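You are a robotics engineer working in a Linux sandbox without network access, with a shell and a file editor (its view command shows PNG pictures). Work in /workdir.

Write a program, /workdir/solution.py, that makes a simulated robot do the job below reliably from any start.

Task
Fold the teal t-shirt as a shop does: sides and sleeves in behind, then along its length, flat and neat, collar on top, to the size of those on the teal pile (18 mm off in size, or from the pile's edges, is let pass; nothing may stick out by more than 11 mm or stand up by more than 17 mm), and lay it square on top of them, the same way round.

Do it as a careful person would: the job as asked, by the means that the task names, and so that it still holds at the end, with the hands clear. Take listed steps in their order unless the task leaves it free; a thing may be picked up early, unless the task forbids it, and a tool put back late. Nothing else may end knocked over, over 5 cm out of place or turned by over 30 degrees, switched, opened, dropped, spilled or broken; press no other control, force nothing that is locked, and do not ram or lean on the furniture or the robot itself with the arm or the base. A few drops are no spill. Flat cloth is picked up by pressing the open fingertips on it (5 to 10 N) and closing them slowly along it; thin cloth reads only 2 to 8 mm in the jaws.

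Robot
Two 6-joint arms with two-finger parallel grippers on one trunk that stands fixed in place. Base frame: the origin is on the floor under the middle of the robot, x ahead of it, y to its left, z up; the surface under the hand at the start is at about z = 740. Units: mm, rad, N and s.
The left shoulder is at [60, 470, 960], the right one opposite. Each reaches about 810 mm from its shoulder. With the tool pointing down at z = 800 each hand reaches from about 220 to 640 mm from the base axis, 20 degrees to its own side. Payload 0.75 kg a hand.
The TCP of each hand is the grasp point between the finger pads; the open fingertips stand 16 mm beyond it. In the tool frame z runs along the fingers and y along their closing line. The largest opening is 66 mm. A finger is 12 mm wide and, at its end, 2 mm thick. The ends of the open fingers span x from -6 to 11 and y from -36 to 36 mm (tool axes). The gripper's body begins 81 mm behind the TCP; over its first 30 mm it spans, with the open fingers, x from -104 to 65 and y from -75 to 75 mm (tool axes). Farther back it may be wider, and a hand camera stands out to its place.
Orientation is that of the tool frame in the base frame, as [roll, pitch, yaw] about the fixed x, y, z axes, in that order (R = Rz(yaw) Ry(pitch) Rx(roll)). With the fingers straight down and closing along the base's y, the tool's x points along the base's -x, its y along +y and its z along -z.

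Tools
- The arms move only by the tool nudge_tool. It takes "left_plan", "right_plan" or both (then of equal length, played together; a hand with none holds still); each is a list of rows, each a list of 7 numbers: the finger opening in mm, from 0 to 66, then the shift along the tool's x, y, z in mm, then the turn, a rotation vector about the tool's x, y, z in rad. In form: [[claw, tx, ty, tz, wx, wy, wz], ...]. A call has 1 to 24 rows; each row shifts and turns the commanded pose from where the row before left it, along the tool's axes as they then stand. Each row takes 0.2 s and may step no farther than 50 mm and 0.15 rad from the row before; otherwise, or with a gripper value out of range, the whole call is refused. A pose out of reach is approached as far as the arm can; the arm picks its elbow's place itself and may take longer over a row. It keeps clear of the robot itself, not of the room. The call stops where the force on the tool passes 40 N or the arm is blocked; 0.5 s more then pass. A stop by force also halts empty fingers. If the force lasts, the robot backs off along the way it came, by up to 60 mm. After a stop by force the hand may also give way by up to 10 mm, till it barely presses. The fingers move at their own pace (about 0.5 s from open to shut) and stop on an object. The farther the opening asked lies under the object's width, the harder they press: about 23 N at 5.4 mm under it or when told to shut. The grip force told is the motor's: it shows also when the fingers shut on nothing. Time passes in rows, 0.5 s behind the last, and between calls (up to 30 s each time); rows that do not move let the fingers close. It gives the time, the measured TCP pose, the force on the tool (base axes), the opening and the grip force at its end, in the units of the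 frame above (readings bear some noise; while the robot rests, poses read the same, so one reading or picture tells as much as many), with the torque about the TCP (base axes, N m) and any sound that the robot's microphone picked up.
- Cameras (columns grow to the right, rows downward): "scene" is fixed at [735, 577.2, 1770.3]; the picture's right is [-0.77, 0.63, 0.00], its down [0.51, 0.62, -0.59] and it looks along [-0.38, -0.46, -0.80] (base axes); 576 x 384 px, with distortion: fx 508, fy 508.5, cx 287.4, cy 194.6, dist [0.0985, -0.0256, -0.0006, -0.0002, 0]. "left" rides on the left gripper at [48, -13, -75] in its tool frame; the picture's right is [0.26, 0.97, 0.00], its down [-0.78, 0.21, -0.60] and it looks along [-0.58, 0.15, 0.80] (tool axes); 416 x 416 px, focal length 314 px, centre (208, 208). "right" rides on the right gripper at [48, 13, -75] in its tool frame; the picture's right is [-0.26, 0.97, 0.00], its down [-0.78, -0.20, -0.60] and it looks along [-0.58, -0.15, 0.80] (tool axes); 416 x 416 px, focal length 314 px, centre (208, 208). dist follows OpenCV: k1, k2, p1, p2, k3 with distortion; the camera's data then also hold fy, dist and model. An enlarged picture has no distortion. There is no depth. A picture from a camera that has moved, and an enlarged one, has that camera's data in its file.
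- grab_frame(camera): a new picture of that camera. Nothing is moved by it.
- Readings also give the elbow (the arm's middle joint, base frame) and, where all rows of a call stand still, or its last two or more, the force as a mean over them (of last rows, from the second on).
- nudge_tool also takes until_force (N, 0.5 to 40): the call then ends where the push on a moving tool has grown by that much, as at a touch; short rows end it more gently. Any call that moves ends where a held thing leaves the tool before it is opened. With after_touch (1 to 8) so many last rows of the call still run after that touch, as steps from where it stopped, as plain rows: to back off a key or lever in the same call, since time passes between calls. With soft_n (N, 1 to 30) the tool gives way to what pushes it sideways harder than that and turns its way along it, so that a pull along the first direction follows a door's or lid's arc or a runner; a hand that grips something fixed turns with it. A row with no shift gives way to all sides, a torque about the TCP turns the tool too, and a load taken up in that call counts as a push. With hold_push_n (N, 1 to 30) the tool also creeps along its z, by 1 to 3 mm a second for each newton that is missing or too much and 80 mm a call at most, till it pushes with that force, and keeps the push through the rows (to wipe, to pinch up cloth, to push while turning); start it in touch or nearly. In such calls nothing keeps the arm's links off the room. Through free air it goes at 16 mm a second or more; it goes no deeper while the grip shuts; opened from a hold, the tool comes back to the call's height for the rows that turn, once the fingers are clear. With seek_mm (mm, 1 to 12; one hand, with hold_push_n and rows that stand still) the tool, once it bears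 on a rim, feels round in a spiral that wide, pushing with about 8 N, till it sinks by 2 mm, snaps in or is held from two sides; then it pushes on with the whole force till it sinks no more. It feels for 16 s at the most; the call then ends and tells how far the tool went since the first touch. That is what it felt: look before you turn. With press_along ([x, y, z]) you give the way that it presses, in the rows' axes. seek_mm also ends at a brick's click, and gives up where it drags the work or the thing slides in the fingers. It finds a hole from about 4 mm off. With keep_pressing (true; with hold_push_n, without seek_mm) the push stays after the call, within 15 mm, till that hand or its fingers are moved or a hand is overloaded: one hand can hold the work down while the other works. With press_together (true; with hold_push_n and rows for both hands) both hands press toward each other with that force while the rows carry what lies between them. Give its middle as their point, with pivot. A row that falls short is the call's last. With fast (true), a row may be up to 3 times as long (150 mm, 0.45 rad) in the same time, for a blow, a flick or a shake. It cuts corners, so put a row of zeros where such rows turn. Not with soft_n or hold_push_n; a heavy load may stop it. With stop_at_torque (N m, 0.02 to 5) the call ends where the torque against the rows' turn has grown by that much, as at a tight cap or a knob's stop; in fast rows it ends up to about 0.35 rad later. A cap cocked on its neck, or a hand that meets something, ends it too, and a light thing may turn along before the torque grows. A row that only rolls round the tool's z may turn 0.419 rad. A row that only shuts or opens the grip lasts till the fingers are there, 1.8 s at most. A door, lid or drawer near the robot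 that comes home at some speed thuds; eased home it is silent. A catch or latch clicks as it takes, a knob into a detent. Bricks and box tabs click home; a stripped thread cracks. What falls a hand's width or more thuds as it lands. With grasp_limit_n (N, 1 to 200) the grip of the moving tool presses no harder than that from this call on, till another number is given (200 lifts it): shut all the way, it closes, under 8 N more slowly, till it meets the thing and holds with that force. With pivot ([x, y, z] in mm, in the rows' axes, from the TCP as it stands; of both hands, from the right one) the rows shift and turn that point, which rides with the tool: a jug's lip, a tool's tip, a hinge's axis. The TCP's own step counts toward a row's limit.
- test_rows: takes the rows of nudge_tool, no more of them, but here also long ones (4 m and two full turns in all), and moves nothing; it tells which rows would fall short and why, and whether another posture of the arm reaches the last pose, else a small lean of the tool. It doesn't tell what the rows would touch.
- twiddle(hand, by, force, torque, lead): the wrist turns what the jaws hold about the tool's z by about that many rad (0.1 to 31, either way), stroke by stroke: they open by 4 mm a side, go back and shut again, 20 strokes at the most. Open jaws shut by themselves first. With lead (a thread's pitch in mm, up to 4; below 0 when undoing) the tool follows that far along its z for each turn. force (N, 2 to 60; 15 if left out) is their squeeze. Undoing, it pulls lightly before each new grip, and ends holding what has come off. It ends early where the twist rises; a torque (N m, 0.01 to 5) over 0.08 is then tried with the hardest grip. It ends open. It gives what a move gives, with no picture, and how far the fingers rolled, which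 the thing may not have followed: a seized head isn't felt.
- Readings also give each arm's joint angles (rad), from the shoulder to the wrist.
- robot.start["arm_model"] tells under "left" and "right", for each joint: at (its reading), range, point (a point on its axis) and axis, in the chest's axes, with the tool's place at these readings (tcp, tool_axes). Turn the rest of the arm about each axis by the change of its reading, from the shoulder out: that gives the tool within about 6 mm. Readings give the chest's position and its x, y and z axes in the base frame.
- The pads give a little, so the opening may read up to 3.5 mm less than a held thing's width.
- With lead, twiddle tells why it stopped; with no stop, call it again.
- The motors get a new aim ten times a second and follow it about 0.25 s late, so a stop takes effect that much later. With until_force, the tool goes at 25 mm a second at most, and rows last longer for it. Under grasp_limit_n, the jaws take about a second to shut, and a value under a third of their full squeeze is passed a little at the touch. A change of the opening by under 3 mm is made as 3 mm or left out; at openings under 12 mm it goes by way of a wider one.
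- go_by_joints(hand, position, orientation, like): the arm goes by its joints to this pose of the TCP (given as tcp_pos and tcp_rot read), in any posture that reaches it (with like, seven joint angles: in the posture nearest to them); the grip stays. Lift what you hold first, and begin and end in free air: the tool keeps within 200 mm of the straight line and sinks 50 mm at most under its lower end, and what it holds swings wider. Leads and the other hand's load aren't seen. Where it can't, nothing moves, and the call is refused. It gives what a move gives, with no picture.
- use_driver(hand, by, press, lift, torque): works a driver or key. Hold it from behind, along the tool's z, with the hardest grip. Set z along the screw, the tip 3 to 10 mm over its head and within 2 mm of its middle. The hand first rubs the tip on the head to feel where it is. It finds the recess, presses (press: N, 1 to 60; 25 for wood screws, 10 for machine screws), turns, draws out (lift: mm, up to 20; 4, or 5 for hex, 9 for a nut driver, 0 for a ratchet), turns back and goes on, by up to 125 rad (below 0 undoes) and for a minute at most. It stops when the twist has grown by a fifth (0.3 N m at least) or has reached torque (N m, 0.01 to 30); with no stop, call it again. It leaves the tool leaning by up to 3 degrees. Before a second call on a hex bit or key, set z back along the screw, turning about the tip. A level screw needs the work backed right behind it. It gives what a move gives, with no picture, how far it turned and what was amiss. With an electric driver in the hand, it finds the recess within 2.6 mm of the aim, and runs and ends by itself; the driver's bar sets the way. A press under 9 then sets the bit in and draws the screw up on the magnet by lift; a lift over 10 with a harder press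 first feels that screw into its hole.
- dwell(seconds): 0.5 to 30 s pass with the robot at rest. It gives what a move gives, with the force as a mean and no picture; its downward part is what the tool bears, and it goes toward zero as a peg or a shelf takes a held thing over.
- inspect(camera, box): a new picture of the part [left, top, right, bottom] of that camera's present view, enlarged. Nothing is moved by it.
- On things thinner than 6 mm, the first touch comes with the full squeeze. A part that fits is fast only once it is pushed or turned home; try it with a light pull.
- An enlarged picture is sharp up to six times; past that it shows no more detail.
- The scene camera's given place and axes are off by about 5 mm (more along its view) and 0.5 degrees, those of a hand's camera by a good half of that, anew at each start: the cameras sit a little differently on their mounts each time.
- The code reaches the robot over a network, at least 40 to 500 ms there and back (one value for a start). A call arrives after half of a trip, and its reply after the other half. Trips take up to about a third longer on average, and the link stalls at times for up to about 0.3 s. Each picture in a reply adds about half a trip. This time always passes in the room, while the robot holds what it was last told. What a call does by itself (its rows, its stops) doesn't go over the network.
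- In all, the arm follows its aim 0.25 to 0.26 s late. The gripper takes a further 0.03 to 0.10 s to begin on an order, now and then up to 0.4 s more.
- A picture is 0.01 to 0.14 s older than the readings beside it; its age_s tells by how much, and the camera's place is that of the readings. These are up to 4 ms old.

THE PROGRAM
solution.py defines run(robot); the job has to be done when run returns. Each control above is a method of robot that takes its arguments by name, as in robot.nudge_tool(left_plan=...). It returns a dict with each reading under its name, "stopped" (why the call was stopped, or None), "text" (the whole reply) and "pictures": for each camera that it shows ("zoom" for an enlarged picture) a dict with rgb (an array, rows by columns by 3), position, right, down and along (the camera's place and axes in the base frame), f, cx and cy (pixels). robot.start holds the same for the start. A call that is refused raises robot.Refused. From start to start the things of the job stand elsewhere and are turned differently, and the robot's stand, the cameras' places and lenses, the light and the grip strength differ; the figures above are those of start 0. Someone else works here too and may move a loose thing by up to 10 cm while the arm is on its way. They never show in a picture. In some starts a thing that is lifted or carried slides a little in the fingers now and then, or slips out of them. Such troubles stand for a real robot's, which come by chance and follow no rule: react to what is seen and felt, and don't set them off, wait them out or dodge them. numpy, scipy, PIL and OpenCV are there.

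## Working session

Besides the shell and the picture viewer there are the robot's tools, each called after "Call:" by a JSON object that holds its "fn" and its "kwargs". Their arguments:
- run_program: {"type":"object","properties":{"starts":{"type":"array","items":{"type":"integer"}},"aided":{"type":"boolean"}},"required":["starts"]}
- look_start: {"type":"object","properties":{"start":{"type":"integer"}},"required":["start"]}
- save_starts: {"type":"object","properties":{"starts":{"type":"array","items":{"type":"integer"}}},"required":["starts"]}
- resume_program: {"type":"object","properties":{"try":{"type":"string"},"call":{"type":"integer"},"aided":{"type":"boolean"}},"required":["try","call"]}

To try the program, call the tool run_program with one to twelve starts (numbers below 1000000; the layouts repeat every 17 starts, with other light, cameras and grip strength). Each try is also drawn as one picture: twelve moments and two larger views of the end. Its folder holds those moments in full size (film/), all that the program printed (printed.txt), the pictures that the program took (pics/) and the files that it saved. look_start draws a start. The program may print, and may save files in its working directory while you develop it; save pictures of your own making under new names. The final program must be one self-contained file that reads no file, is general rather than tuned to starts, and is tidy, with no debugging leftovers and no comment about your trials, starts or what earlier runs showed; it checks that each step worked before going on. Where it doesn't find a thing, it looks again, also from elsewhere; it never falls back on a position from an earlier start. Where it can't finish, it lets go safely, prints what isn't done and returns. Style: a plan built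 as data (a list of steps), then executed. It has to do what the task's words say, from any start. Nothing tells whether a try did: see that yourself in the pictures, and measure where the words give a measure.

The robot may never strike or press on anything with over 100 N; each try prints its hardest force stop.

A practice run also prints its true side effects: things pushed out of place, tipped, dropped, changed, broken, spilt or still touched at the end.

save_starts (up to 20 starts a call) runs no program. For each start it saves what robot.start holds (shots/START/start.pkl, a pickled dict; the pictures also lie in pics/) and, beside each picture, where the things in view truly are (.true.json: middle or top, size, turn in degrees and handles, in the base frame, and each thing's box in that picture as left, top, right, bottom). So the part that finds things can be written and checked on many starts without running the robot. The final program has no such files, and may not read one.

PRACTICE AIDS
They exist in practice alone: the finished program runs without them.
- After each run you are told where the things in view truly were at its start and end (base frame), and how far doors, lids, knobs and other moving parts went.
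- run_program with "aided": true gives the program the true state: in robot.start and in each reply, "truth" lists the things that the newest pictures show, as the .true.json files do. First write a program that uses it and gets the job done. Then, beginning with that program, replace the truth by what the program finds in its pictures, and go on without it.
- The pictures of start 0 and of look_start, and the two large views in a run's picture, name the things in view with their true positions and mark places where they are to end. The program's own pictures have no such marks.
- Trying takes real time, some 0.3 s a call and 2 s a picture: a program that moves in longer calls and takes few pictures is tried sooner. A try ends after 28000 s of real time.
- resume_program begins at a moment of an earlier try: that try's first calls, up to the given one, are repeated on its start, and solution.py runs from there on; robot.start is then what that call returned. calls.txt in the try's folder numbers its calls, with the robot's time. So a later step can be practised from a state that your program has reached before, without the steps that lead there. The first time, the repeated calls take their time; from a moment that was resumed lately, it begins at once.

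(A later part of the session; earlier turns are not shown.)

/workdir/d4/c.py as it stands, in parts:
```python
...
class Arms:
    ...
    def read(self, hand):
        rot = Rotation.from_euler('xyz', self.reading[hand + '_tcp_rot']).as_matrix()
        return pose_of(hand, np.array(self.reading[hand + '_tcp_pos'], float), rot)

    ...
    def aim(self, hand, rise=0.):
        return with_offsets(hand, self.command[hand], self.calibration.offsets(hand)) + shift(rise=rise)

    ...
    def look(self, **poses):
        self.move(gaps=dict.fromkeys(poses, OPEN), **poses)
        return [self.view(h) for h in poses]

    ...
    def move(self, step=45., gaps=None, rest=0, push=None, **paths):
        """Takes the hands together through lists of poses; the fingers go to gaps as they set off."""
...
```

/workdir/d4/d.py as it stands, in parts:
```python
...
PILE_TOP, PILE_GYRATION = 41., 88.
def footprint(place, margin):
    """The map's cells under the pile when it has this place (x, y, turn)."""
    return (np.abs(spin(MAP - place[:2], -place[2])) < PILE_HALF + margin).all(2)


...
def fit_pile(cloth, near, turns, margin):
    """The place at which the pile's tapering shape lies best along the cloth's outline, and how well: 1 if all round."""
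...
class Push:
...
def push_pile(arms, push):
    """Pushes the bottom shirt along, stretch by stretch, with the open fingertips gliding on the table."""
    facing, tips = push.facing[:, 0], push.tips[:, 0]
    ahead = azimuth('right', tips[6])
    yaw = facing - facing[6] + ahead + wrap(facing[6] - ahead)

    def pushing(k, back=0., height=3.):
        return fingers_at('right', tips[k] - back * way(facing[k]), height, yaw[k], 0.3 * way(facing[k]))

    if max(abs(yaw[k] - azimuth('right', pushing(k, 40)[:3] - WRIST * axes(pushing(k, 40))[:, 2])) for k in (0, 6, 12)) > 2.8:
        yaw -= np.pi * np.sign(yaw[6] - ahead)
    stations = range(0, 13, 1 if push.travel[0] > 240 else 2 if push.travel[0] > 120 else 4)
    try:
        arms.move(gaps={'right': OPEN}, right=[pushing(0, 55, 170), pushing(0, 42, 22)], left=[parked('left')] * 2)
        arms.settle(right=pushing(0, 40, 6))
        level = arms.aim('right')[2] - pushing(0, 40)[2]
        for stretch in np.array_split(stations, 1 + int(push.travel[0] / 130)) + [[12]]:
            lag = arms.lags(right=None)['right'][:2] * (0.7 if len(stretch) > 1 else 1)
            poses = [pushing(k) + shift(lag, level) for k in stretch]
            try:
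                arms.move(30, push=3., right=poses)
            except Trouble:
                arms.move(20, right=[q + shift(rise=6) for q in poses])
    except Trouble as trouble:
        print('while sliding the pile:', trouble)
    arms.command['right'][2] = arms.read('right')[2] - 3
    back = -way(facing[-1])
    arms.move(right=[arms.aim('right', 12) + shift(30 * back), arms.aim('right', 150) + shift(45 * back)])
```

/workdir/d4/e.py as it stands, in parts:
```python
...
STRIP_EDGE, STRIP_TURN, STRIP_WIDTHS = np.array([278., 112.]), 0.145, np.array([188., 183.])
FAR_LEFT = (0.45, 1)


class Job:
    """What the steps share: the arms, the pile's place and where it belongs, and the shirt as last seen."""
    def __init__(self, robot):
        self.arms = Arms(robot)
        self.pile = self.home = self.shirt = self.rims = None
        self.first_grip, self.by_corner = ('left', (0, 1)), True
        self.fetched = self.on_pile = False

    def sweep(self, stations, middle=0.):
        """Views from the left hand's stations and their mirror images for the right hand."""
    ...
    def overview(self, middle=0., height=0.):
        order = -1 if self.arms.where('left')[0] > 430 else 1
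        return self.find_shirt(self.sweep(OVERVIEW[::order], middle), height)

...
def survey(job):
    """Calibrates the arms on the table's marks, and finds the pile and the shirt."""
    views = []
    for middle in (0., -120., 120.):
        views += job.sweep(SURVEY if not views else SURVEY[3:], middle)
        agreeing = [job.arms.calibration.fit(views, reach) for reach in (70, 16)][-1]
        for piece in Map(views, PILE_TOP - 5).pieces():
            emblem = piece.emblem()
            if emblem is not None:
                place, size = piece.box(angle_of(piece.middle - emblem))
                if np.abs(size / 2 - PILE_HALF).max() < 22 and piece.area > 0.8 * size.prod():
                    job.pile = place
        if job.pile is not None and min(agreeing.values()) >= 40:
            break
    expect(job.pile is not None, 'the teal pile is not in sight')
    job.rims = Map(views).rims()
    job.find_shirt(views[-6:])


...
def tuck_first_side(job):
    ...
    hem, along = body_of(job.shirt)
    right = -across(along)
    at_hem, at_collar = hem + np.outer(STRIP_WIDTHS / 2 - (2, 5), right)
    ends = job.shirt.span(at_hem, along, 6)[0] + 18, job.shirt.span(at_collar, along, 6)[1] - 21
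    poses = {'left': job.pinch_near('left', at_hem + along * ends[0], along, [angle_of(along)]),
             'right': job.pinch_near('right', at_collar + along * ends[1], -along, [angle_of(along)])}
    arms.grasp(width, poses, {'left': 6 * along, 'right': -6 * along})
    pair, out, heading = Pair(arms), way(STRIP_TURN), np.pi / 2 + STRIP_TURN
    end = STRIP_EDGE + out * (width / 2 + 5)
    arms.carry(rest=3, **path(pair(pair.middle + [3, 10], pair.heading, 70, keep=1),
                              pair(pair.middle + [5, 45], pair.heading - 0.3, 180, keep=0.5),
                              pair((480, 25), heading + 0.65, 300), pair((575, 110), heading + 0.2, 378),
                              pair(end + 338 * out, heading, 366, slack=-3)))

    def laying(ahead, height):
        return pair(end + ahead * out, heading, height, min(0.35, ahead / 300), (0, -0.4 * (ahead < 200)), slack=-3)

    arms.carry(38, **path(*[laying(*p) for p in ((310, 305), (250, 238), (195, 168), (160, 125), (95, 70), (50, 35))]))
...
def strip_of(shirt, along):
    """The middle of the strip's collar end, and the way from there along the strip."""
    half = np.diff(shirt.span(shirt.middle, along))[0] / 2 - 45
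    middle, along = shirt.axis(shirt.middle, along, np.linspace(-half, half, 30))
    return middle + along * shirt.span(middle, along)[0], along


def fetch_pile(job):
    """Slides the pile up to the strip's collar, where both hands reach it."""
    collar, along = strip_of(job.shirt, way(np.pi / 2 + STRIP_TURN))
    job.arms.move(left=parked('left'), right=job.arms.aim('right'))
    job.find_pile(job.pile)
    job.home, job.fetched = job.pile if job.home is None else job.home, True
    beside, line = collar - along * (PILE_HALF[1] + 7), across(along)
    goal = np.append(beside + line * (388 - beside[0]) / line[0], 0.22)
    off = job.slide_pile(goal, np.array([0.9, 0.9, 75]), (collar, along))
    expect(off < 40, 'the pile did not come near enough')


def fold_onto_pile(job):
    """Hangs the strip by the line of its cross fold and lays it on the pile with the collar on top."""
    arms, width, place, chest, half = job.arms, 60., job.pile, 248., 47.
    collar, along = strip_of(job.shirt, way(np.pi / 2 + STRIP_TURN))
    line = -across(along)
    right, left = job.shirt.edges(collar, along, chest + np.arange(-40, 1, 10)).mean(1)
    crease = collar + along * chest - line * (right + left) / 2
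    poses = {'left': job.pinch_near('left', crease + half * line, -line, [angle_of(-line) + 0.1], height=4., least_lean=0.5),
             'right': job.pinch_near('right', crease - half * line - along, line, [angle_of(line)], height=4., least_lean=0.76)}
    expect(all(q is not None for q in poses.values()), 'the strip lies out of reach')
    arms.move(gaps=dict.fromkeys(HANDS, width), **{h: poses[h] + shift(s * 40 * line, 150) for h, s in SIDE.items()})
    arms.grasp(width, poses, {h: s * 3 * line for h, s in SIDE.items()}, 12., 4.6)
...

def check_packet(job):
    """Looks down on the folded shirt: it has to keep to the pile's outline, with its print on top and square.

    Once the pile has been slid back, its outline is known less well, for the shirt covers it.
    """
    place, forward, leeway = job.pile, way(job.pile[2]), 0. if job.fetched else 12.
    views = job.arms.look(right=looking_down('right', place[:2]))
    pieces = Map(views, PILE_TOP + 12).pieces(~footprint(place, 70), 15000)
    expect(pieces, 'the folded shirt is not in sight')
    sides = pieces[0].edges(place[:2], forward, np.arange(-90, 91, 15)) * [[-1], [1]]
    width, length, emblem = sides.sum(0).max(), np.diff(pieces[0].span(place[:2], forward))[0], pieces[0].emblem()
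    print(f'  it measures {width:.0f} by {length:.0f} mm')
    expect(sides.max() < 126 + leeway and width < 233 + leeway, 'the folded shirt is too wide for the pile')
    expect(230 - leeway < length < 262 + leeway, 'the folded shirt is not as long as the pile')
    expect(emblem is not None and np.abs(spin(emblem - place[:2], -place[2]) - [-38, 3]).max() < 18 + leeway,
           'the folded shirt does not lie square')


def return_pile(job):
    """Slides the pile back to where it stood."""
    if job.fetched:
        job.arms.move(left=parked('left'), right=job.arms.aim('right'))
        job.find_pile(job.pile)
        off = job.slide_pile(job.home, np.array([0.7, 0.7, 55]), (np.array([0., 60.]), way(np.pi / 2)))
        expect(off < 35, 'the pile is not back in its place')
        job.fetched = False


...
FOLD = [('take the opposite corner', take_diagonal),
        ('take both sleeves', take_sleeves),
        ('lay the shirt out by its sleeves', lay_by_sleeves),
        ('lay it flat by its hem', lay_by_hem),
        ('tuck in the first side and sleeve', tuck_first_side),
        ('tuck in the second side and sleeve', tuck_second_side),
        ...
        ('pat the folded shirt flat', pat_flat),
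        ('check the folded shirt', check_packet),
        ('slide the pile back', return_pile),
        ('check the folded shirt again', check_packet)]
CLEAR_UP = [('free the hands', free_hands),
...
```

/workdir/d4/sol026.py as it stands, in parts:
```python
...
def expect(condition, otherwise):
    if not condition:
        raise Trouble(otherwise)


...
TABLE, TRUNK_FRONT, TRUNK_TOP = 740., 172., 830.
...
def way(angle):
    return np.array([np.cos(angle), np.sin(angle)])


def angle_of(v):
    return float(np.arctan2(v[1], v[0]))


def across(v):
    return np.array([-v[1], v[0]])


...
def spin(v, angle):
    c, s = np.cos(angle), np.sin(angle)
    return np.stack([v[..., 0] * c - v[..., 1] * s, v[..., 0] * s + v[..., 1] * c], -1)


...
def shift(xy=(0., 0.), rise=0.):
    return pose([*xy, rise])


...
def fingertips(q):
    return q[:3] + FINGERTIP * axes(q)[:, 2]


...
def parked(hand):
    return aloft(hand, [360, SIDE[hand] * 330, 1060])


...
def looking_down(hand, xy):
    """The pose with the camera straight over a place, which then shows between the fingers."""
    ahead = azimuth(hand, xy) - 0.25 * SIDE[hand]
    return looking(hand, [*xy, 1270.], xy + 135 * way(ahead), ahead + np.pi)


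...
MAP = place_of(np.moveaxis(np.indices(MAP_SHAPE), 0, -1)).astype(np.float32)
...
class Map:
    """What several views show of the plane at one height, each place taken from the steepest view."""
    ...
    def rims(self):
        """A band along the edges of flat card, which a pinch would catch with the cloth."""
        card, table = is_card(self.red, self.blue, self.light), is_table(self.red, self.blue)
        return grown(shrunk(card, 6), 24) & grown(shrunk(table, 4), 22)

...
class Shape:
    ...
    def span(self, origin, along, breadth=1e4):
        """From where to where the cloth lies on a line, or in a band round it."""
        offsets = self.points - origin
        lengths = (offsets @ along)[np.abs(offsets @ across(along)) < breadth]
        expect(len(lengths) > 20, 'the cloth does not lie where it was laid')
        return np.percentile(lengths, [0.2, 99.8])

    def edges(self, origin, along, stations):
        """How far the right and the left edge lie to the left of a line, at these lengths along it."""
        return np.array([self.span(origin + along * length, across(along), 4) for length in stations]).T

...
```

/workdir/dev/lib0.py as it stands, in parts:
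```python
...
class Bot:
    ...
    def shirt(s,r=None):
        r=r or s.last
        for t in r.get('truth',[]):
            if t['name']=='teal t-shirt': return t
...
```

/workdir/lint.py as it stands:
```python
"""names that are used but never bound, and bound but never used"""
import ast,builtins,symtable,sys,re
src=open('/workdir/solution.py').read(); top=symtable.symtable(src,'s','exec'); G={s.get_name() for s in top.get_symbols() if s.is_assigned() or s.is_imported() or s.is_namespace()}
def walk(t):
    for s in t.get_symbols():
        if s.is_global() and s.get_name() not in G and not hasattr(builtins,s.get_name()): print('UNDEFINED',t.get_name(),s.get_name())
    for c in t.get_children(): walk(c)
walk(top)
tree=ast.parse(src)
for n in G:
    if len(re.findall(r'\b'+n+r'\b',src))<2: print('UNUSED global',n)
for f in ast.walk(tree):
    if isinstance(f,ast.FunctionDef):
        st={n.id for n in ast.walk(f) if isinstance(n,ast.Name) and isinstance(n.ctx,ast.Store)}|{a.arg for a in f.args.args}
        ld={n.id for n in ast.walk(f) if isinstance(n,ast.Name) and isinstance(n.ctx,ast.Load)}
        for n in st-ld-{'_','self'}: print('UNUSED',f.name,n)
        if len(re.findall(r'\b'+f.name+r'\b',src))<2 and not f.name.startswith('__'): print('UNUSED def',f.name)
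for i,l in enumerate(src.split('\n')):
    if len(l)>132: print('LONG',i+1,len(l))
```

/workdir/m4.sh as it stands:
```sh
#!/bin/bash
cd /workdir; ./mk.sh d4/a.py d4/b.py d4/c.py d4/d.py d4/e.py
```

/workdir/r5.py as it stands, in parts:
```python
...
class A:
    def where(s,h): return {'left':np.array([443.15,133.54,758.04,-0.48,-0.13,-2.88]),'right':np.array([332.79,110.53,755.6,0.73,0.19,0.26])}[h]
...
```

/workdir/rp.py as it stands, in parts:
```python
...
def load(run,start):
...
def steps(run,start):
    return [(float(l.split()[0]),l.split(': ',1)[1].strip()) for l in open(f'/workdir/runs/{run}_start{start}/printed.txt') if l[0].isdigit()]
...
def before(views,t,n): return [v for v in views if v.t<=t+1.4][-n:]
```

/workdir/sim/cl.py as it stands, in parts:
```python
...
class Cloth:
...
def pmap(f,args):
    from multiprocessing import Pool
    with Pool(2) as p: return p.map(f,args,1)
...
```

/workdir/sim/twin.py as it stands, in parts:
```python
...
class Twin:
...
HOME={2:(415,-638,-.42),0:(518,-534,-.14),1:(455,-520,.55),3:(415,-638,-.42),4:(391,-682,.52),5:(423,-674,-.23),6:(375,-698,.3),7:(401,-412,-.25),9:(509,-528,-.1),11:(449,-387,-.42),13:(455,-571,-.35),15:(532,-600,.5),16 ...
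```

```bash
cd /workdir; python3 - <<'EOF'
def edit(p,pairs):
    s=open(p).read()
    for a,b in pairs:
        assert s.count(a)==1,(a,s.count(a))
        s=s.replace(a,b)
    open(p,'w').write(s)
edit('/workdir/d4/d.py',[
('''    """Pushes the bottom shirt along, stretch by stretch, with the open fingertips gliding on the table."""
''','''    """Pushes the bottom shirt along, stretch by stretch, with the open fingertips gliding on the table.

    Fingertips that creep up its side are set down again, for they would push the top shirt off.
    """
'''),
('''        level = arms.aim('right')[2] - pushing(0, 40)[2]
        for stretch in np.array_split(stations, 1 + int(push.travel[0] / 130)) + [[12]]:
''','''        level, press = arms.aim('right')[2] - pushing(0, 40)[2], 3.
        for stretch in np.array_split(stations, 1 + int(push.travel[0] / 110)) + [[12]]:
            crept = fingertips(arms.where('right'))[2] - TABLE - 2
            if crept > 7 and 0 < stretch[0] < 12:
                level, press = level - crept, 5.5
                arms.move(right=arms.aim('right', -crept) - shift(12 * way(facing[stretch[0]])))
'''),
("arms.move(30, push=3., right=poses)","arms.move(30, push=press, right=poses)"),
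])
s=open('/workdir/d4/e.py').read()
old=s[s.index("def check_packet(job):"):s.index("def return_pile(job):")]
edit('/workdir/d4/e.py',[
("FAR_LEFT = (0.45, 1)\n","CROSS_FOLD = (np.abs(MAP - [400, 120]) < [50, 30]).all(2)\nFAR_LEFT = (0.45, 1)\nEMBLEM_PLACE, WIDEST = np.array([-38., 3.]), 236.\n"),
("        self.fetched = self.on_pile = False\n\n    def sweep","        self.fetched = self.on_pile = self.cramped = False\n\n    def sweep"),
('''    """Calibrates the arms on the table's marks, and finds the pile and the shirt."""
''','''    """Calibrates the arms on the table's marks, and finds the pile and the shirt.

    Room is cramped if the card's rim runs where the cross fold is to be pinched; the fold then has to keep off it.
    """
'''),
("    job.rims = Map(views).rims()\n","    job.rims = Map(views).rims()\n    job.cramped = job.rims[CROSS_FOLD].any()\n"),
("    end = STRIP_EDGE + out * (width / 2 + 5)\n","    end = STRIP_EDGE + out * (width / 2 + 5) - across(out) * (16 if job.cramped else 0)\n"),
("""    collar, along = strip_of(job.shirt, way(np.pi / 2 + STRIP_TURN))
    job.arms.move(left=parked('left'), right=job.arms.aim('right'))
""","""    collar, along = strip_of(job.shirt, way(np.pi / 2 + STRIP_TURN))
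    collar = collar + along * (11 if job.cramped else 0)
    job.arms.move(left=parked('left'), right=job.arms.aim('right'))
"""),
("    arms, width, place, chest, half = job.arms, 60., job.pile, 248., 47.\n","    arms, place, half = job.arms, job.pile, 47.\n    chest, width = (243., 54.) if job.cramped else (248., 60.)\n"),
(old,'''def look_at_packet(job):
    """Looks down on the folded shirt: how far it reaches to both sides, its length, and how far its print is off."""
    place, forward = job.pile, way(job.pile[2])
    views = job.arms.look(right=looking_down('right', place[:2]))
    pieces = Map(views, PILE_TOP + 12).pieces(~footprint(place, 70), 15000)
    expect(pieces, 'the folded shirt is not in sight')
    sides = pieces[0].edges(place[:2], forward, np.arange(-90, 91, 15)) * [[-1], [1]]
    length, emblem = np.diff(pieces[0].span(place[:2], forward))[0], pieces[0].emblem()
    expect(emblem is not None, 'the folded shirt does not show its front')
    print(f'  it measures {sides.sum(0).max():.0f} by {length:.0f} mm')
    return sides, length, np.abs(spin(emblem - place[:2], -place[2]) - EMBLEM_PLACE).max()


def check_place(job):
    """An outline that is too wide may be the pile's own, which sliding evens out, so that is judged afterward."""
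    sides, _, off = look_at_packet(job)
    expect(off < 28 and (sides.max() < 128 or sides.sum(0).max() > WIDEST), 'the folded shirt does not lie square on the pile')


def check_size(job):
    sides, length, off = look_at_packet(job)
    expect(sides.sum(0).max() < WIDEST, 'the folded shirt is too wide for the pile')
    expect(226 < length < 264, 'the folded shirt is not as long as the pile')
    expect(off < 38, 'the folded shirt has shifted on the pile')


'''),
("""        ('check the folded shirt', check_packet),
        ('slide the pile back', return_pile),
        ('check the folded shirt again', check_packet)]""","""        ('check that it lies square', check_place),
        ('slide the pile back', return_pile),
        ('check its size', check_size)]"""),
("8, 720.","8, 480."),
])
EOF
./m4.sh; python3 lint.py
cat > r6.py <<'EOF'
from rp import *
from multiprocessing import Pool
def one(s):
    V=load('026',s); r=P.Map(V[:16]).rims(); band=r[(np.abs(P.MAP[:,0,0]-400)<50)]; ys=P.MAP[0,:,1][band.any(0)]
    S=steps('026',s); out=[]
    for k,(t,n) in enumerate(S):
        if n=='check the folded shirt again':
            class J: pass
            j=J(); j.arms=J(); v=before(V,S[k+1][0],1); w=before(V,t,1); j.arms.look=lambda **k:v
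            m=np.any([p.mask for p in P.Map(w,52).pieces(least=15000)],0); e=P.Map(w,52).pieces(least=15000)[0]; a=P.angle_of(e.middle-e.emblem())
            j.pile,_=P.fit_pile(m,np.array([*w[0].eye[:2],a]),a+np.arange(-.5,.5,.025),7); a,b,c=P.look_at_packet(j); P.check_size(j); out=(a.max(1).round(),round(b),round(c))
    return s,bool(r[P.CROSS_FOLD].any()),ys[ys>-100].min() if len(ys) else None,out
if __name__=='__main__':
    with Pool(2) as p: print(*p.map(one,[100,90,91,97,99,88]),sep='\n')
EOF
python3 r6.py
```

```text
UNUSED global run
UNUSED def run
  it measures 222 by 248 mm
  it measures 222 by 248 mm
  it measures 222 by 239 mm
  it measures 222 by 239 mm
  it measures 216 by 249 mm
  it measures 216 by 249 mm
  it measures 214 by 246 mm
  it measures 214 by 246 mm
(100, True, np.float32(122.0), [])
(90, False, np.float32(168.0), (array([113., 109.]), 239, 7))
(91, False, np.float32(172.0), [])
(97, False, np.float32(324.0), (array([109., 107.]), 249, 5))
(99, False, np.float32(268.0), (array([108., 115.]), 248, 8))
(88, False, np.float32(212.0), (array([110., 106.]), 246, 7))
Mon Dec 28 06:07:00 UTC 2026
```

```bash
cd /workdir/sim; cat > w7.py <<'EOF'
from twin import *
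import traceback
def job(n):
    c=Cloth(lb=13); c.x[:,0]+=290; r=Twin(c,HOME.get(n,HOME[0])); j=P.Job(r); j.pile=r.pile.copy(); j.rims=np.zeros(P.MAP_SHAPE,bool); j.cramped=True
    real=r.real
    def climbing(h):
        p,R=real(h); return (p+[0,0,10],R) if r.pushing and h=='right' and n==2 else (p,R)
    r.real=climbing
    def pushed(arms,push):
        r.pushing=True; c.box=None; old=r.pile.copy(); t=r.t; PUSH(arms,push); r.pile=push.places[-1,0]+r.rng.normal(0,1,3)*[5,5,.03]; r.pushing=False
        r.out.append(f'   push {push.travel[0]:.0f} took {r.t-t:.0f} -> {r.pile}')
        if j.on_pile: c.x[:,:2]=r.pile[:2]+P.spin(c.x[:,:2]-old[:2],r.pile[2]-old[2])
        if r.pile[1]>-320: c.box=(np.array([*r.pile[:2],0]),np.array([122,107,41.]),12,r.pile[2])
    P.push_pile=pushed
    j.overview()
    for name,step in P.FOLD[3:]+P.FINISH:
        try: step(j); r.out.append(f'{step.__name__} {r.t:.0f}')
        except P.Trouble as e: r.out.append(f'TROUBLE {name} {e}')
        except Exception as e: r.out.append(traceback.format_exc()[-700:]); break
        if step is P.tuck_second_side: r.out.append(str(P.strip_of(j.shirt,P.way(1.7))))
    print(n,'\n'.join(r.out),flush=True)
PUSH=P.push_pile
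pmap(job,[int(v) for v in sys.argv[1].split(',')])
EOF
time python3 w7.py 15,2
```

```text
  it measures 231 by 241 mm
  it measures 232 by 237 mm
2 lay_by_hem 43
tuck_first_side 78
tuck_second_side 110
(array([ 448.1 , -126.32]), array([-0.16,  0.99]))
   push 404 took 23 -> [ 376.37 -241.88    0.18]
fetch_pile 149
  t 165 HANDS brk brk 34
fold_onto_pile 182
pat_flat 195
check_place 200
   push 460 took 19 -> [ 405.21 -700.64   -0.08]
   push 65 took 15 -> [ 411.78 -636.2    -0.37]
return_pile 249
check_size 251
free_hands 258
put_down 258
return_pile 258
free_hands 260
  it measures 225 by 242 mm
  it measures 225 by 235 mm
15 lay_by_hem 43
tuck_first_side 78
tuck_second_side 110
(array([ 448.1 , -126.32]), array([-0.16,  0.99]))
   push 390 took 22 -> [ 376.37 -241.88    0.18]
fetch_pile 148
  t 163 HANDS brk brk 34
fold_onto_pile 181
pat_flat 194
check_place 199
   push 390 took 15 -> [ 537.46 -601.58    0.57]
return_pile 220
check_size 221
free_hands 229
put_down 229
return_pile 229
free_hands 231
real	0m24.277s
user	0m46.176s
sys	0m0.411s
```

```bash
cd /workdir; cp solution.py d4/sol027.py; md5sum solution.py
```

```text
4861fb4370b7ac4194894a6e9f481e78  solution.py
```

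Call:
{"fn": "run_program", "kwargs": {"starts": [117,108,103,111,112,113,118,104,106,107,134,114], "aided": false}}

```text
start 117: the program ran to its end; ended at 380 s after 174 calls; force stops 1, the hardest at 48 N; side effects: none; picture: runs/027_start117/film.png
truly, at the start (base frame, mm): teal t-shirt middle [490.0, -160.0, 766.0], its own corners (two of the hem, then the upper outer ends) [[438.0, -190.0, 746.0], [458.0, -140.0, 742.0], [504.0, -192.0, 741.0], [470.0, -16.0, 747.0]], the middle of its top edge [525.0, -117.0, 742.0], 21% lying open; blue card box right front ear middle [332.0, 161.0, 741.0], turned to -0.0 degrees (shut 90.0, open 0.0); blue card box right side middle [433.0, 161.0, 741.0], turned to 0.0 degrees (shut 90.0, open 0.0); blue card box right back ear middle [532.0, 161.0, 741.0], turned to 0.0 degrees (shut 90.0, open 0.0); blue card box front wall middle [334.0, 280.0, 741.0], turned to -0.0 degrees (shut 90.0, open 0.0); blue card box wall top middle [308.0, 280.0, 741.0], turned to -0.0 degrees (shut 90.0, open 0.0); blue card box inner wall middle [283.0, 280.0, 741.0], turned to 0.0 degrees (shut 90.0, open 0.0); blue card box middle [433.0, 280.0, 741.0], turned -90.0 degrees; blue card box back wall middle [533.0, 280.0, 741.0], turned to -0.0 degrees (shut 90.0, open 0.0); blue card box right lid wing middle [629.0, 171.0, 741.0], turned to 0.0 degrees (shut 90.0, open 0.0)
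truly, at the end (base frame, mm): teal t-shirt middle [522.0, -702.0, 796.0], its own corners (two of the hem, then the upper outer ends) [[622.0, -714.0, 783.0], [605.0, -785.0, 788.0], [574.0, -698.0, 794.0], [565.0, -708.0, 799.0]], the middle of its top edge [630.0, -755.0, 782.0], 25% lying open; blue card box front wall middle [334.0, 280.0, 742.0], turned to 0.0 degrees (shut 90.0, open 0.0); blue card box wall top middle [308.0, 280.0, 742.0], turned to 0.0 degrees (shut 90.0, open 0.0); blue card box left front ear middle [331.0, 399.0, 742.0], turned to 1.0 degrees (shut 90.0, open 0.0); blue card box middle [433.0, 280.0, 742.0], turned -90.0 degrees; blue card box inner wall middle [283.0, 280.0, 742.0], turned to 0.1 degrees (shut 90.0, open 0.0); blue card box left side middle [433.0, 399.0, 742.0], turned to 0.2 degrees (shut 90.0, open 0.0); badge tin middle [320.0, 485.0, 749.0], turned -78.0 degrees; memory stick pack middle [420.0, 485.0, 748.0], turned -6.0 degrees; blue card box right front ear middle [331.0, 161.0, 742.0], turned to 0.0 degrees (shut 90.0, open 0.0); blue card box back wall middle [532.0, 280.0, 742.0], turned to -0.0 degrees (shut 90.0, open 0.0); blue card box right side middle [433.0, 161.0, 742.0], turned to -0.1 degrees (shut 90.0, open 0.0); blue card box left back ear middle [532.0, 399.0, 742.0], turned to 0.1 degrees (shut 90.0, open 0.0); cased cassette middle [550.0, 471.0, 775.0], turned 0.0 degrees; blue card box right back ear middle [532.0, 161.0, 742.0], turned to 0.1 degrees (shut 90.0, open 0.0); blue card box lid middle [626.0, 280.0, 742.0], turned to 0.0 degrees (shut 90.0, open 0.0)
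truly, parts that move: blue card box right front ear turns from 90 (shut) to 0 (open) degrees: -0 at the start, -0.3 to 0.1 on the way, 0 at the end; blue card box right side turns from 90 (shut) to 0 (open) degrees: 0 at the start, -0.4 to 0 on the way, -0.1 at the end; blue card box right back ear turns from 90 (shut) to 0 (open) degrees: 0 at the start, -0.1 to 0.1 on the way, 0.1 at the end; blue card box front wall turns from 90 (shut) to 0 (open) degrees: -0 at the start, -0.1 to 1 on the way, 0 at the end; blue card box wall top turns from 90 (shut) to 0 (open) degrees: -0 at the start, -0 to 0.4 on the way, 0 at the end; blue card box inner wall turns from 90 (shut) to 0 (open) degrees: 0 at the start, 0 to 0.3 on the way, 0.1 at the end; blue card box back wall turns from 90 (shut) to 0 (open) degrees: -0 at the start, -0.3 to -0 on the way, -0 at the end; blue card box right lid wing turns from 90 (shut) to 0 (open) degrees: 0 at the start, 0 to 1.3 on the way, 1.2 at the end
0 s: find the pile and the shirt
24 s: take the shirt by a corner
41 s: take the opposite corner
64 s: take both sleeves
84 s: lay the shirt out by its sleeves
101 s: lay it flat by its hem
135 s: tuck in the first side and sleeve
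180 s: tuck in the second side and sleeve
211 s: slide the pile within reach
274 s: fold the shirt along its length onto the pile
310 s: pat the folded shirt flat
322 s: check that it lies square
  it measures 220 by 239 mm
327 s: slide the pile back
369 s: check its size
  it measures 220 by 236 mm
370 s: free the hands
378 s: put down what is left in them
378 s: leave the pile in its place
378 s: move the hands clear

start 108: the program ran to its end; ended at 326 s after 151 calls; force stops 0; side effects: none; picture: runs/027_start108/film.png
truly, at the start (base frame, mm): teal t-shirt middle [394.0, -24.0, 766.0], its own corners (two of the hem, then the upper outer ends) [[346.0, -60.0, 746.0], [360.0, -8.0, 742.0], [411.0, -55.0, 741.0], [357.0, 117.0, 747.0]], the middle of its top edge [423.0, 22.0, 742.0], 20% lying open; blue card box right side middle [383.0, 211.0, 741.0], turned to 0.0 degrees (shut 90.0, open 0.0); blue card box right front ear middle [281.0, 211.0, 741.0], turned to -0.0 degrees (shut 90.0, open 0.0); blue card box right back ear middle [482.0, 211.0, 741.0], turned to 0.0 degrees (shut 90.0, open 0.0); blue card box middle [383.0, 330.0, 741.0], turned -90.0 degrees; blue card box front wall middle [284.0, 330.0, 741.0], turned to -0.0 degrees (shut 90.0, open 0.0); blue card box wall top middle [258.0, 330.0, 741.0], turned to -0.0 degrees (shut 90.0, open 0.0); blue card box right lid wing middle [579.0, 221.0, 741.0], turned to 0.0 degrees (shut 90.0, open 0.0); blue card box inner wall middle [233.0, 330.0, 741.0], turned to 0.0 degrees (shut 90.0, open 0.0); blue card box back wall middle [482.0, 330.0, 741.0], turned to -0.0 degrees (shut 90.0, open 0.0)
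truly, at the end (base frame, mm): teal t-shirt middle [525.0, -633.0, 793.0], its own corners (two of the hem, then the upper outer ends) [[594.0, -574.0, 788.0], [650.0, -651.0, 786.0], [571.0, -610.0, 789.0], [587.0, -590.0, 791.0]], the middle of its top edge [645.0, -605.0, 782.0], 28% lying open; blue card box middle [383.0, 330.0, 741.0], turned -90.0 degrees; blue card box front wall middle [284.0, 330.0, 741.0], turned to -0.0 degrees (shut 90.0, open 0.0); blue card box wall top middle [258.0, 330.0, 742.0], turned to 0.0 degrees (shut 90.0, open 0.0); blue card box inner wall middle [233.0, 330.0, 742.0], turned to -0.0 degrees (shut 90.0, open 0.0); blue card box left side middle [383.0, 449.0, 742.0], turned to 0.1 degrees (shut 90.0, open 0.0); blue card box right side middle [383.0, 211.0, 742.0], turned to 0.0 degrees (shut 90.0, open 0.0); blue card box left front ear middle [281.0, 449.0, 742.0], turned to -0.0 degrees (shut 90.0, open 0.0); blue card box back wall middle [482.0, 330.0, 742.0], turned to 0.0 degrees (shut 90.0, open 0.0); blue card box right front ear middle [281.0, 211.0, 742.0], turned to -0.0 degrees (shut 90.0, open 0.0); blue card box left back ear middle [482.0, 449.0, 742.0], turned to 0.1 degrees (shut 90.0, open 0.0); blue card box right back ear middle [482.0, 211.0, 742.0], turned to 0.1 degrees (shut 90.0, open 0.0); memory stick pack middle [370.0, 535.0, 748.0], turned -6.0 degrees; cased cassette middle [500.0, 522.0, 775.0], turned 0.0 degrees; badge tin middle [270.0, 535.0, 749.0], turned -78.0 degrees; blue card box lid middle [576.0, 330.0, 742.0], turned to -0.0 degrees (shut 90.0, open 0.0)
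truly, parts that move: blue card box right side turns from 90 (shut) to 0 (open) degrees: 0 at the start, 0 to 0.1 on the way, 0 at the end; blue card box right front ear turns from 90 (shut) to 0 (open) degrees: -0 at the start, -0 to -0 on the way, -0 at the end; blue card box right back ear turns from 90 (shut) to 0 (open) degrees: 0 at the start, 0 to 0.1 on the way, 0.1 at the end; blue card box front wall turns from 90 (shut) to 0 (open) degrees: -0 at the start, -0 to -0 on the way, -0 at the end; blue card box wall top turns from 90 (shut) to 0 (open) degrees: -0 at the start, -0 to -0 on the way, 0 at the end; blue card box right lid wing turns from 90 (shut) to 0 (open) degrees: 0 at the start, 0 to 0 on the way, -0 at the end; blue card box inner wall turns from 90 (shut) to 0 (open) degrees: 0 at the start, 0 to 0 on the way, -0 at the end; blue card box back wall turns from 90 (shut) to 0 (open) degrees: -0 at the start, -0 to -0 on the way, 0 at the end
0 s: find the pile and the shirt
22 s: take the shirt by a corner
38 s: take the opposite corner
62 s: take both sleeves
82 s: lay the shirt out by its sleeves
104 s: lay it flat by its hem
143 s: tuck in the first side and sleeve
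178 s: tuck in the second side and sleeve
208 s: slide the pile within reach
245 s: fold the shirt along its length onto the pile
278 s: pat the folded shirt flat
290 s: check that it lies square
  it measures 219 by 247 mm
295 s: slide the pile back
315 s: check its size
  it measures 218 by 246 mm
317 s: free the hands
324 s: put down what is left in them
324 s: leave the pile in its place
324 s: move the hands clear

start 103: the program ran to its end; ended at 354 s after 166 calls; force stops 0; side effects: none; picture: runs/027_start103/film.png
truly, at the start (base frame, mm): teal t-shirt middle [368.0, -62.0, 766.0], its own corners (two of the hem, then the upper outer ends) [[322.0, -101.0, 746.0], [333.0, -48.0, 742.0], [387.0, -91.0, 741.0], [323.0, 77.0, 747.0]], the middle of its top edge [395.0, -14.0, 742.0], 20% lying open; blue card box right front ear middle [232.0, 261.0, 741.0], turned to -0.0 degrees (shut 90.0, open 0.0); blue card box right side middle [333.0, 261.0, 741.0], turned to 0.0 degrees (shut 90.0, open 0.0); blue card box right back ear middle [432.0, 261.0, 741.0], turned to 0.0 degrees (shut 90.0, open 0.0); folded teal t-shirt middle [460.0, -521.0, 771.0], turned -58.0 degrees; folded teal t-shirt middle [466.0, -512.0, 750.0], turned -61.0 degrees
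truly, at the end (base frame, mm): teal t-shirt middle [459.0, -510.0, 792.0], its own corners (two of the hem, then the upper outer ends) [[510.0, -393.0, 786.0], [560.0, -496.0, 798.0], [502.0, -515.0, 794.0], [509.0, -481.0, 786.0]], the middle of its top edge [576.0, -460.0, 783.0], 29% lying open; blue card box middle [333.0, 380.0, 741.0], turned -90.0 degrees; blue card box right side middle [333.0, 261.0, 742.0], turned to 0.1 degrees (shut 90.0, open 0.0); blue card box back wall middle [433.0, 380.0, 741.0], turned to 0.0 degrees (shut 90.0, open 0.0); blue card box right back ear middle [432.0, 261.0, 742.0], turned to 0.1 degrees (shut 90.0, open 0.0); blue card box front wall middle [234.0, 380.0, 741.0], turned to -0.0 degrees (shut 90.0, open 0.0); blue card box right front ear middle [232.0, 261.0, 742.0], turned to -0.0 degrees (shut 90.0, open 0.0); blue card box wall top middle [208.0, 380.0, 741.0], turned to 0.0 degrees (shut 90.0, open 0.0); blue card box left side middle [333.0, 499.0, 742.0], turned to 0.0 degrees (shut 90.0, open 0.0); blue card box lid middle [527.0, 380.0, 741.0], turned to -0.0 degrees (shut 90.0, open 0.0); blue card box left back ear middle [432.0, 499.0, 742.0], turned to 0.1 degrees (shut 90.0, open 0.0); blue card box inner wall middle [183.0, 380.0, 741.0], turned to 0.0 degrees (shut 90.0, open 0.0); blue card box right lid wing middle [529.0, 271.0, 742.0], turned to 0.1 degrees (shut 90.0, open 0.0); blue card box left front ear middle [232.0, 499.0, 742.0], turned to -0.0 degrees (shut 90.0, open 0.0); cased cassette middle [450.0, 571.0, 775.0], turned 0.0 degrees; blue card box left lid wing middle [529.0, 489.0, 741.0], turned to 0.0 degrees (shut 90.0, open 0.0)
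truly, parts that move: blue card box right front ear turns from 90 (shut) to 0 (open) degrees: -0 at the start, -0 to -0 on the way, -0 at the end; blue card box right side turns from 90 (shut) to 0 (open) degrees: 0 at the start, 0 to 0.1 on the way, 0.1 at the end; blue card box right back ear turns from 90 (shut) to 0 (open) degrees: 0 at the start, 0 to 0.1 on the way, 0.1 at the end; blue card box front wall turns from 90 (shut) to 0 (open) degrees: -0 at the start, -0 to -0 on the way, -0 at the end; blue card box back wall turns from 90 (shut) to 0 (open) degrees: -0 at the start, -0 to -0 on the way, 0 at the end; blue card box wall top turns from 90 (shut) to 0 (open) degrees: -0 at the start, -0 to -0 on the way, 0 at the end; blue card box right lid wing turns from 90 (shut) to 0 (open) degrees: 0 at the start, 0 to 0.1 on the way, 0.1 at the end; blue card box inner wall turns from 90 (shut) to 0 (open) degrees: 0 at the start, 0 to 0 on the way, 0 at the end
0 s: find the pile and the shirt
23 s: take the shirt by a corner
40 s: take the opposite corner
68 s: take both sleeves
88 s: lay the shirt out by its sleeves
106 s: lay it flat by its hem
144 s: tuck in the first side and sleeve
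178 s: tuck in the second side and sleeve
205 s: slide the pile within reach
274 s: fold the shirt along its length onto the pile
308 s: pat the folded shirt flat
320 s: check that it lies square
  it measures 230 by 247 mm
325 s: slide the pile back
343 s: check its size
  it measures 230 by 247 mm
344 s: free the hands
352 s: put down what is left in them
352 s: leave the pile in its place
352 s: move the hands clear

start 111: the program ran to its end; ended at 434 s after 169 calls; force stops 0; side effects: none; picture: runs/027_start111/film.png
truly, at the start (base frame, mm): teal t-shirt middle [423.0, 117.0, 766.0], its own corners (two of the hem, then the upper outer ends) [[365.0, 104.0, 746.0], [399.0, 146.0, 742.0], [428.0, 83.0, 741.0], [446.0, 262.0, 747.0]], the middle of its top edge [469.0, 149.0, 742.0], 20% lying open; blue card box right front ear middle [332.0, 361.0, 741.0], turned to -0.0 degrees (shut 90.0, open 0.0); blue card box right side middle [433.0, 361.0, 741.0], turned to 0.0 degrees (shut 90.0, open 0.0); blue card box right back ear middle [532.0, 361.0, 741.0], turned to 0.0 degrees (shut 90.0, open 0.0); blue card box wall top middle [308.0, 480.0, 741.0], turned to -0.0 degrees (shut 90.0, open 0.0); blue card box inner wall middle [283.0, 480.0, 741.0], turned to 0.0 degrees (shut 90.0, open 0.0); blue card box front wall middle [334.0, 480.0, 741.0], turned to -0.0 degrees (shut 90.0, open 0.0)
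truly, at the end (base frame, mm): teal t-shirt middle [506.0, -528.0, 794.0], its own corners (two of the hem, then the upper outer ends) [[588.0, -475.0, 794.0], [601.0, -534.0, 789.0], [521.0, -529.0, 794.0], [538.0, -533.0, 790.0]], the middle of its top edge [634.0, -537.0, 781.0], 29% lying open; blue card box right front ear middle [332.0, 361.0, 742.0], turned to 0.0 degrees (shut 90.0, open 0.0); blue card box right side middle [433.0, 361.0, 741.0], turned to -0.0 degrees (shut 90.0, open 0.0); blue card box front wall middle [334.0, 480.0, 741.0], turned to -0.0 degrees (shut 90.0, open 0.0); blue card box wall top middle [308.0, 480.0, 741.0], turned to 0.0 degrees (shut 90.0, open 0.0); blue card box inner wall middle [283.0, 480.0, 741.0], turned to 0.0 degrees (shut 90.0, open 0.0); blue card box middle [433.0, 480.0, 741.0], turned -90.0 degrees; blue card box right back ear middle [532.0, 361.0, 742.0], turned to 0.0 degrees (shut 90.0, open 0.0); blue card box back wall middle [533.0, 480.0, 741.0], turned to -0.0 degrees (shut 90.0, open 0.0); blue card box left front ear middle [332.0, 599.0, 741.0], turned to -0.0 degrees (shut 90.0, open 0.0); blue card box right lid wing middle [629.0, 371.0, 741.0], turned to 0.0 degrees (shut 90.0, open 0.0); blue card box left side middle [433.0, 599.0, 741.0], turned to 0.0 degrees (shut 90.0, open 0.0); blue card box lid middle [627.0, 480.0, 741.0], turned to 0.0 degrees (shut 90.0, open 0.0); blue card box left back ear middle [532.0, 599.0, 741.0], turned to 0.0 degrees (shut 90.0, open 0.0)
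truly, parts that move: blue card box right front ear turns from 90 (shut) to 0 (open) degrees: -0 at the start, -0 to -0 on the way, 0 at the end; blue card box right side turns from 90 (shut) to 0 (open) degrees: 0 at the start, 0 to 0 on the way, -0 at the end; blue card box right back ear turns from 90 (shut) to 0 (open) degrees: 0 at the start, 0 to 0 on the way, 0 at the end; blue card box wall top turns from 90 (shut) to 0 (open) degrees: -0 at the start, -0 to -0 on the way, 0 at the end; blue card box inner wall turns from 90 (shut) to 0 (open) degrees: 0 at the start, 0 to 0 on the way, 0 at the end; blue card box front wall turns from 90 (shut) to 0 (open) degrees: -0 at the start, -0 to -0 on the way, -0 at the end; blue card box back wall turns from 90 (shut) to 0 (open) degrees: -0 at the start, -0 to -0 on the way, -0 at the end; blue card box right lid wing turns from 90 (shut) to 0 (open) degrees: 0 at the start, 0 to 0 on the way, 0 at the end
0 s: find the pile and the shirt
32 s: take the shirt by a corner
56 s: take the opposite corner
87 s: take both sleeves
111 s: lay the shirt out by its sleeves
130 s: lay it flat by its hem
175 s: tuck in the first side and sleeve
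214 s: tuck in the second side and sleeve
250 s: slide the pile within reach
316 s: fold the shirt along its length onto the pile
350 s: pat the folded shirt flat
363 s: check that it lies square
  it measures 224 by 245 mm
368 s: slide the pile back
421 s: check its size
  it measures 224 by 248 mm
423 s: free the hands
432 s: put down what is left in them
432 s: leave the pile in its place
432 s: move the hands clear

start 112: the program ran to its end; ended at 396 s after 165 calls; force stops 0; side effects: none; picture: runs/027_start112/film.png
truly, at the start (base frame, mm): teal t-shirt middle [534.0, 77.0, 766.0], its own corners (two of the hem, then the upper outer ends) [[475.0, 72.0, 746.0], [514.0, 108.0, 742.0], [533.0, 42.0, 741.0], [577.0, 216.0, 747.0]], the middle of its top edge [584.0, 101.0, 742.0], 20% lying open; blue card box right front ear middle [382.0, 411.0, 741.0], turned to -0.0 degrees (shut 90.0, open 0.0); blue card box right side middle [483.0, 411.0, 741.0], turned to 0.0 degrees (shut 90.0, open 0.0); blue card box right back ear middle [582.0, 411.0, 741.0], turned to 0.0 degrees (shut 90.0, open 0.0); blue card box front wall middle [384.0, 530.0, 741.0], turned to -0.0 degrees (shut 90.0, open 0.0); blue card box wall top middle [358.0, 530.0, 741.0], turned to -0.0 degrees (shut 90.0, open 0.0); blue card box inner wall middle [333.0, 530.0, 741.0], turned to 0.0 degrees (shut 90.0, open 0.0); blue card box middle [483.0, 530.0, 741.0], turned -90.0 degrees; blue card box back wall middle [583.0, 530.0, 741.0], turned to -0.0 degrees (shut 90.0, open 0.0); blue card box right lid wing middle [679.0, 421.0, 741.0], turned to 0.0 degrees (shut 90.0, open 0.0)
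truly, at the end (base frame, mm): teal t-shirt middle [484.0, -439.0, 794.0], its own corners (two of the hem, then the upper outer ends) [[565.0, -388.0, 786.0], [597.0, -490.0, 787.0], [513.0, -435.0, 792.0], [544.0, -422.0, 789.0]], the middle of its top edge [607.0, -448.0, 781.0], 28% lying open; blue card box right front ear middle [382.0, 411.0, 741.0], turned to -0.0 degrees (shut 90.0, open 0.0); folded teal t-shirt middle [485.0, -442.0, 771.0], turned -83.0 degrees; blue card box right side middle [483.0, 411.0, 741.0], turned to 0.0 degrees (shut 90.0, open 0.0); folded teal t-shirt middle [499.0, -433.0, 750.0], turned -85.0 degrees; blue card box wall top middle [358.0, 530.0, 741.0], turned to -0.0 degrees (shut 90.0, open 0.0); blue card box inner wall middle [333.0, 530.0, 741.0], turned to 0.0 degrees (shut 90.0, open 0.0); blue card box front wall middle [384.0, 530.0, 741.0], turned to -0.0 degrees (shut 90.0, open 0.0); blue card box right back ear middle [582.0, 411.0, 741.0], turned to 0.0 degrees (shut 90.0, open 0.0); blue card box middle [483.0, 530.0, 741.0], turned -90.0 degrees; blue card box back wall middle [583.0, 530.0, 741.0], turned to -0.0 degrees (shut 90.0, open 0.0)
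truly, parts that move: blue card box right front ear turns from 90 (shut) to 0 (open) degrees: -0 at the start, -0 to -0 on the way, -0 at the end; blue card box right side turns from 90 (shut) to 0 (open) degrees: 0 at the start, 0 to 0 on the way, 0 at the end; blue card box right back ear turns from 90 (shut) to 0 (open) degrees: 0 at the start, 0 to 0 on the way, 0 at the end; blue card box front wall turns from 90 (shut) to 0 (open) degrees: -0 at the start, -0 to -0 on the way, -0 at the end; blue card box wall top turns from 90 (shut) to 0 (open) degrees: -0 at the start, -0 to -0 on the way, -0 at the end; blue card box inner wall turns from 90 (shut) to 0 (open) degrees: 0 at the start, 0 to 0 on the way, 0 at the end; blue card box back wall turns from 90 (shut) to 0 (open) degrees: -0 at the start, -0 to -0 on the way, -0 at the end; blue card box right lid wing turns from 90 (shut) to 0 (open) degrees: 0 at the start, 0 to 0 on the way, 0 at the end
0 s: find the pile and the shirt
28 s: take the shirt by a corner
47 s: take the opposite corner
76 s: take both sleeves
102 s: lay the shirt out by its sleeves
121 s: lay it flat by its hem
160 s: tuck in the first side and sleeve
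202 s: tuck in the second side and sleeve
236 s: slide the pile within reach
296 s: fold the shirt along its length onto the pile
332 s: pat the folded shirt flat
345 s: check that it lies square
  it measures 233 by 244 mm
350 s: slide the pile back
384 s: check its size
  it measures 233 by 243 mm
386 s: free the hands
394 s: put down what is left in them
394 s: leave the pile in its place
394 s: move the hands clear

start 113: the program ran to its end; ended at 437 s after 168 calls; force stops 1, the hardest at 40 N; side effects: none; picture: runs/027_start113/film.png
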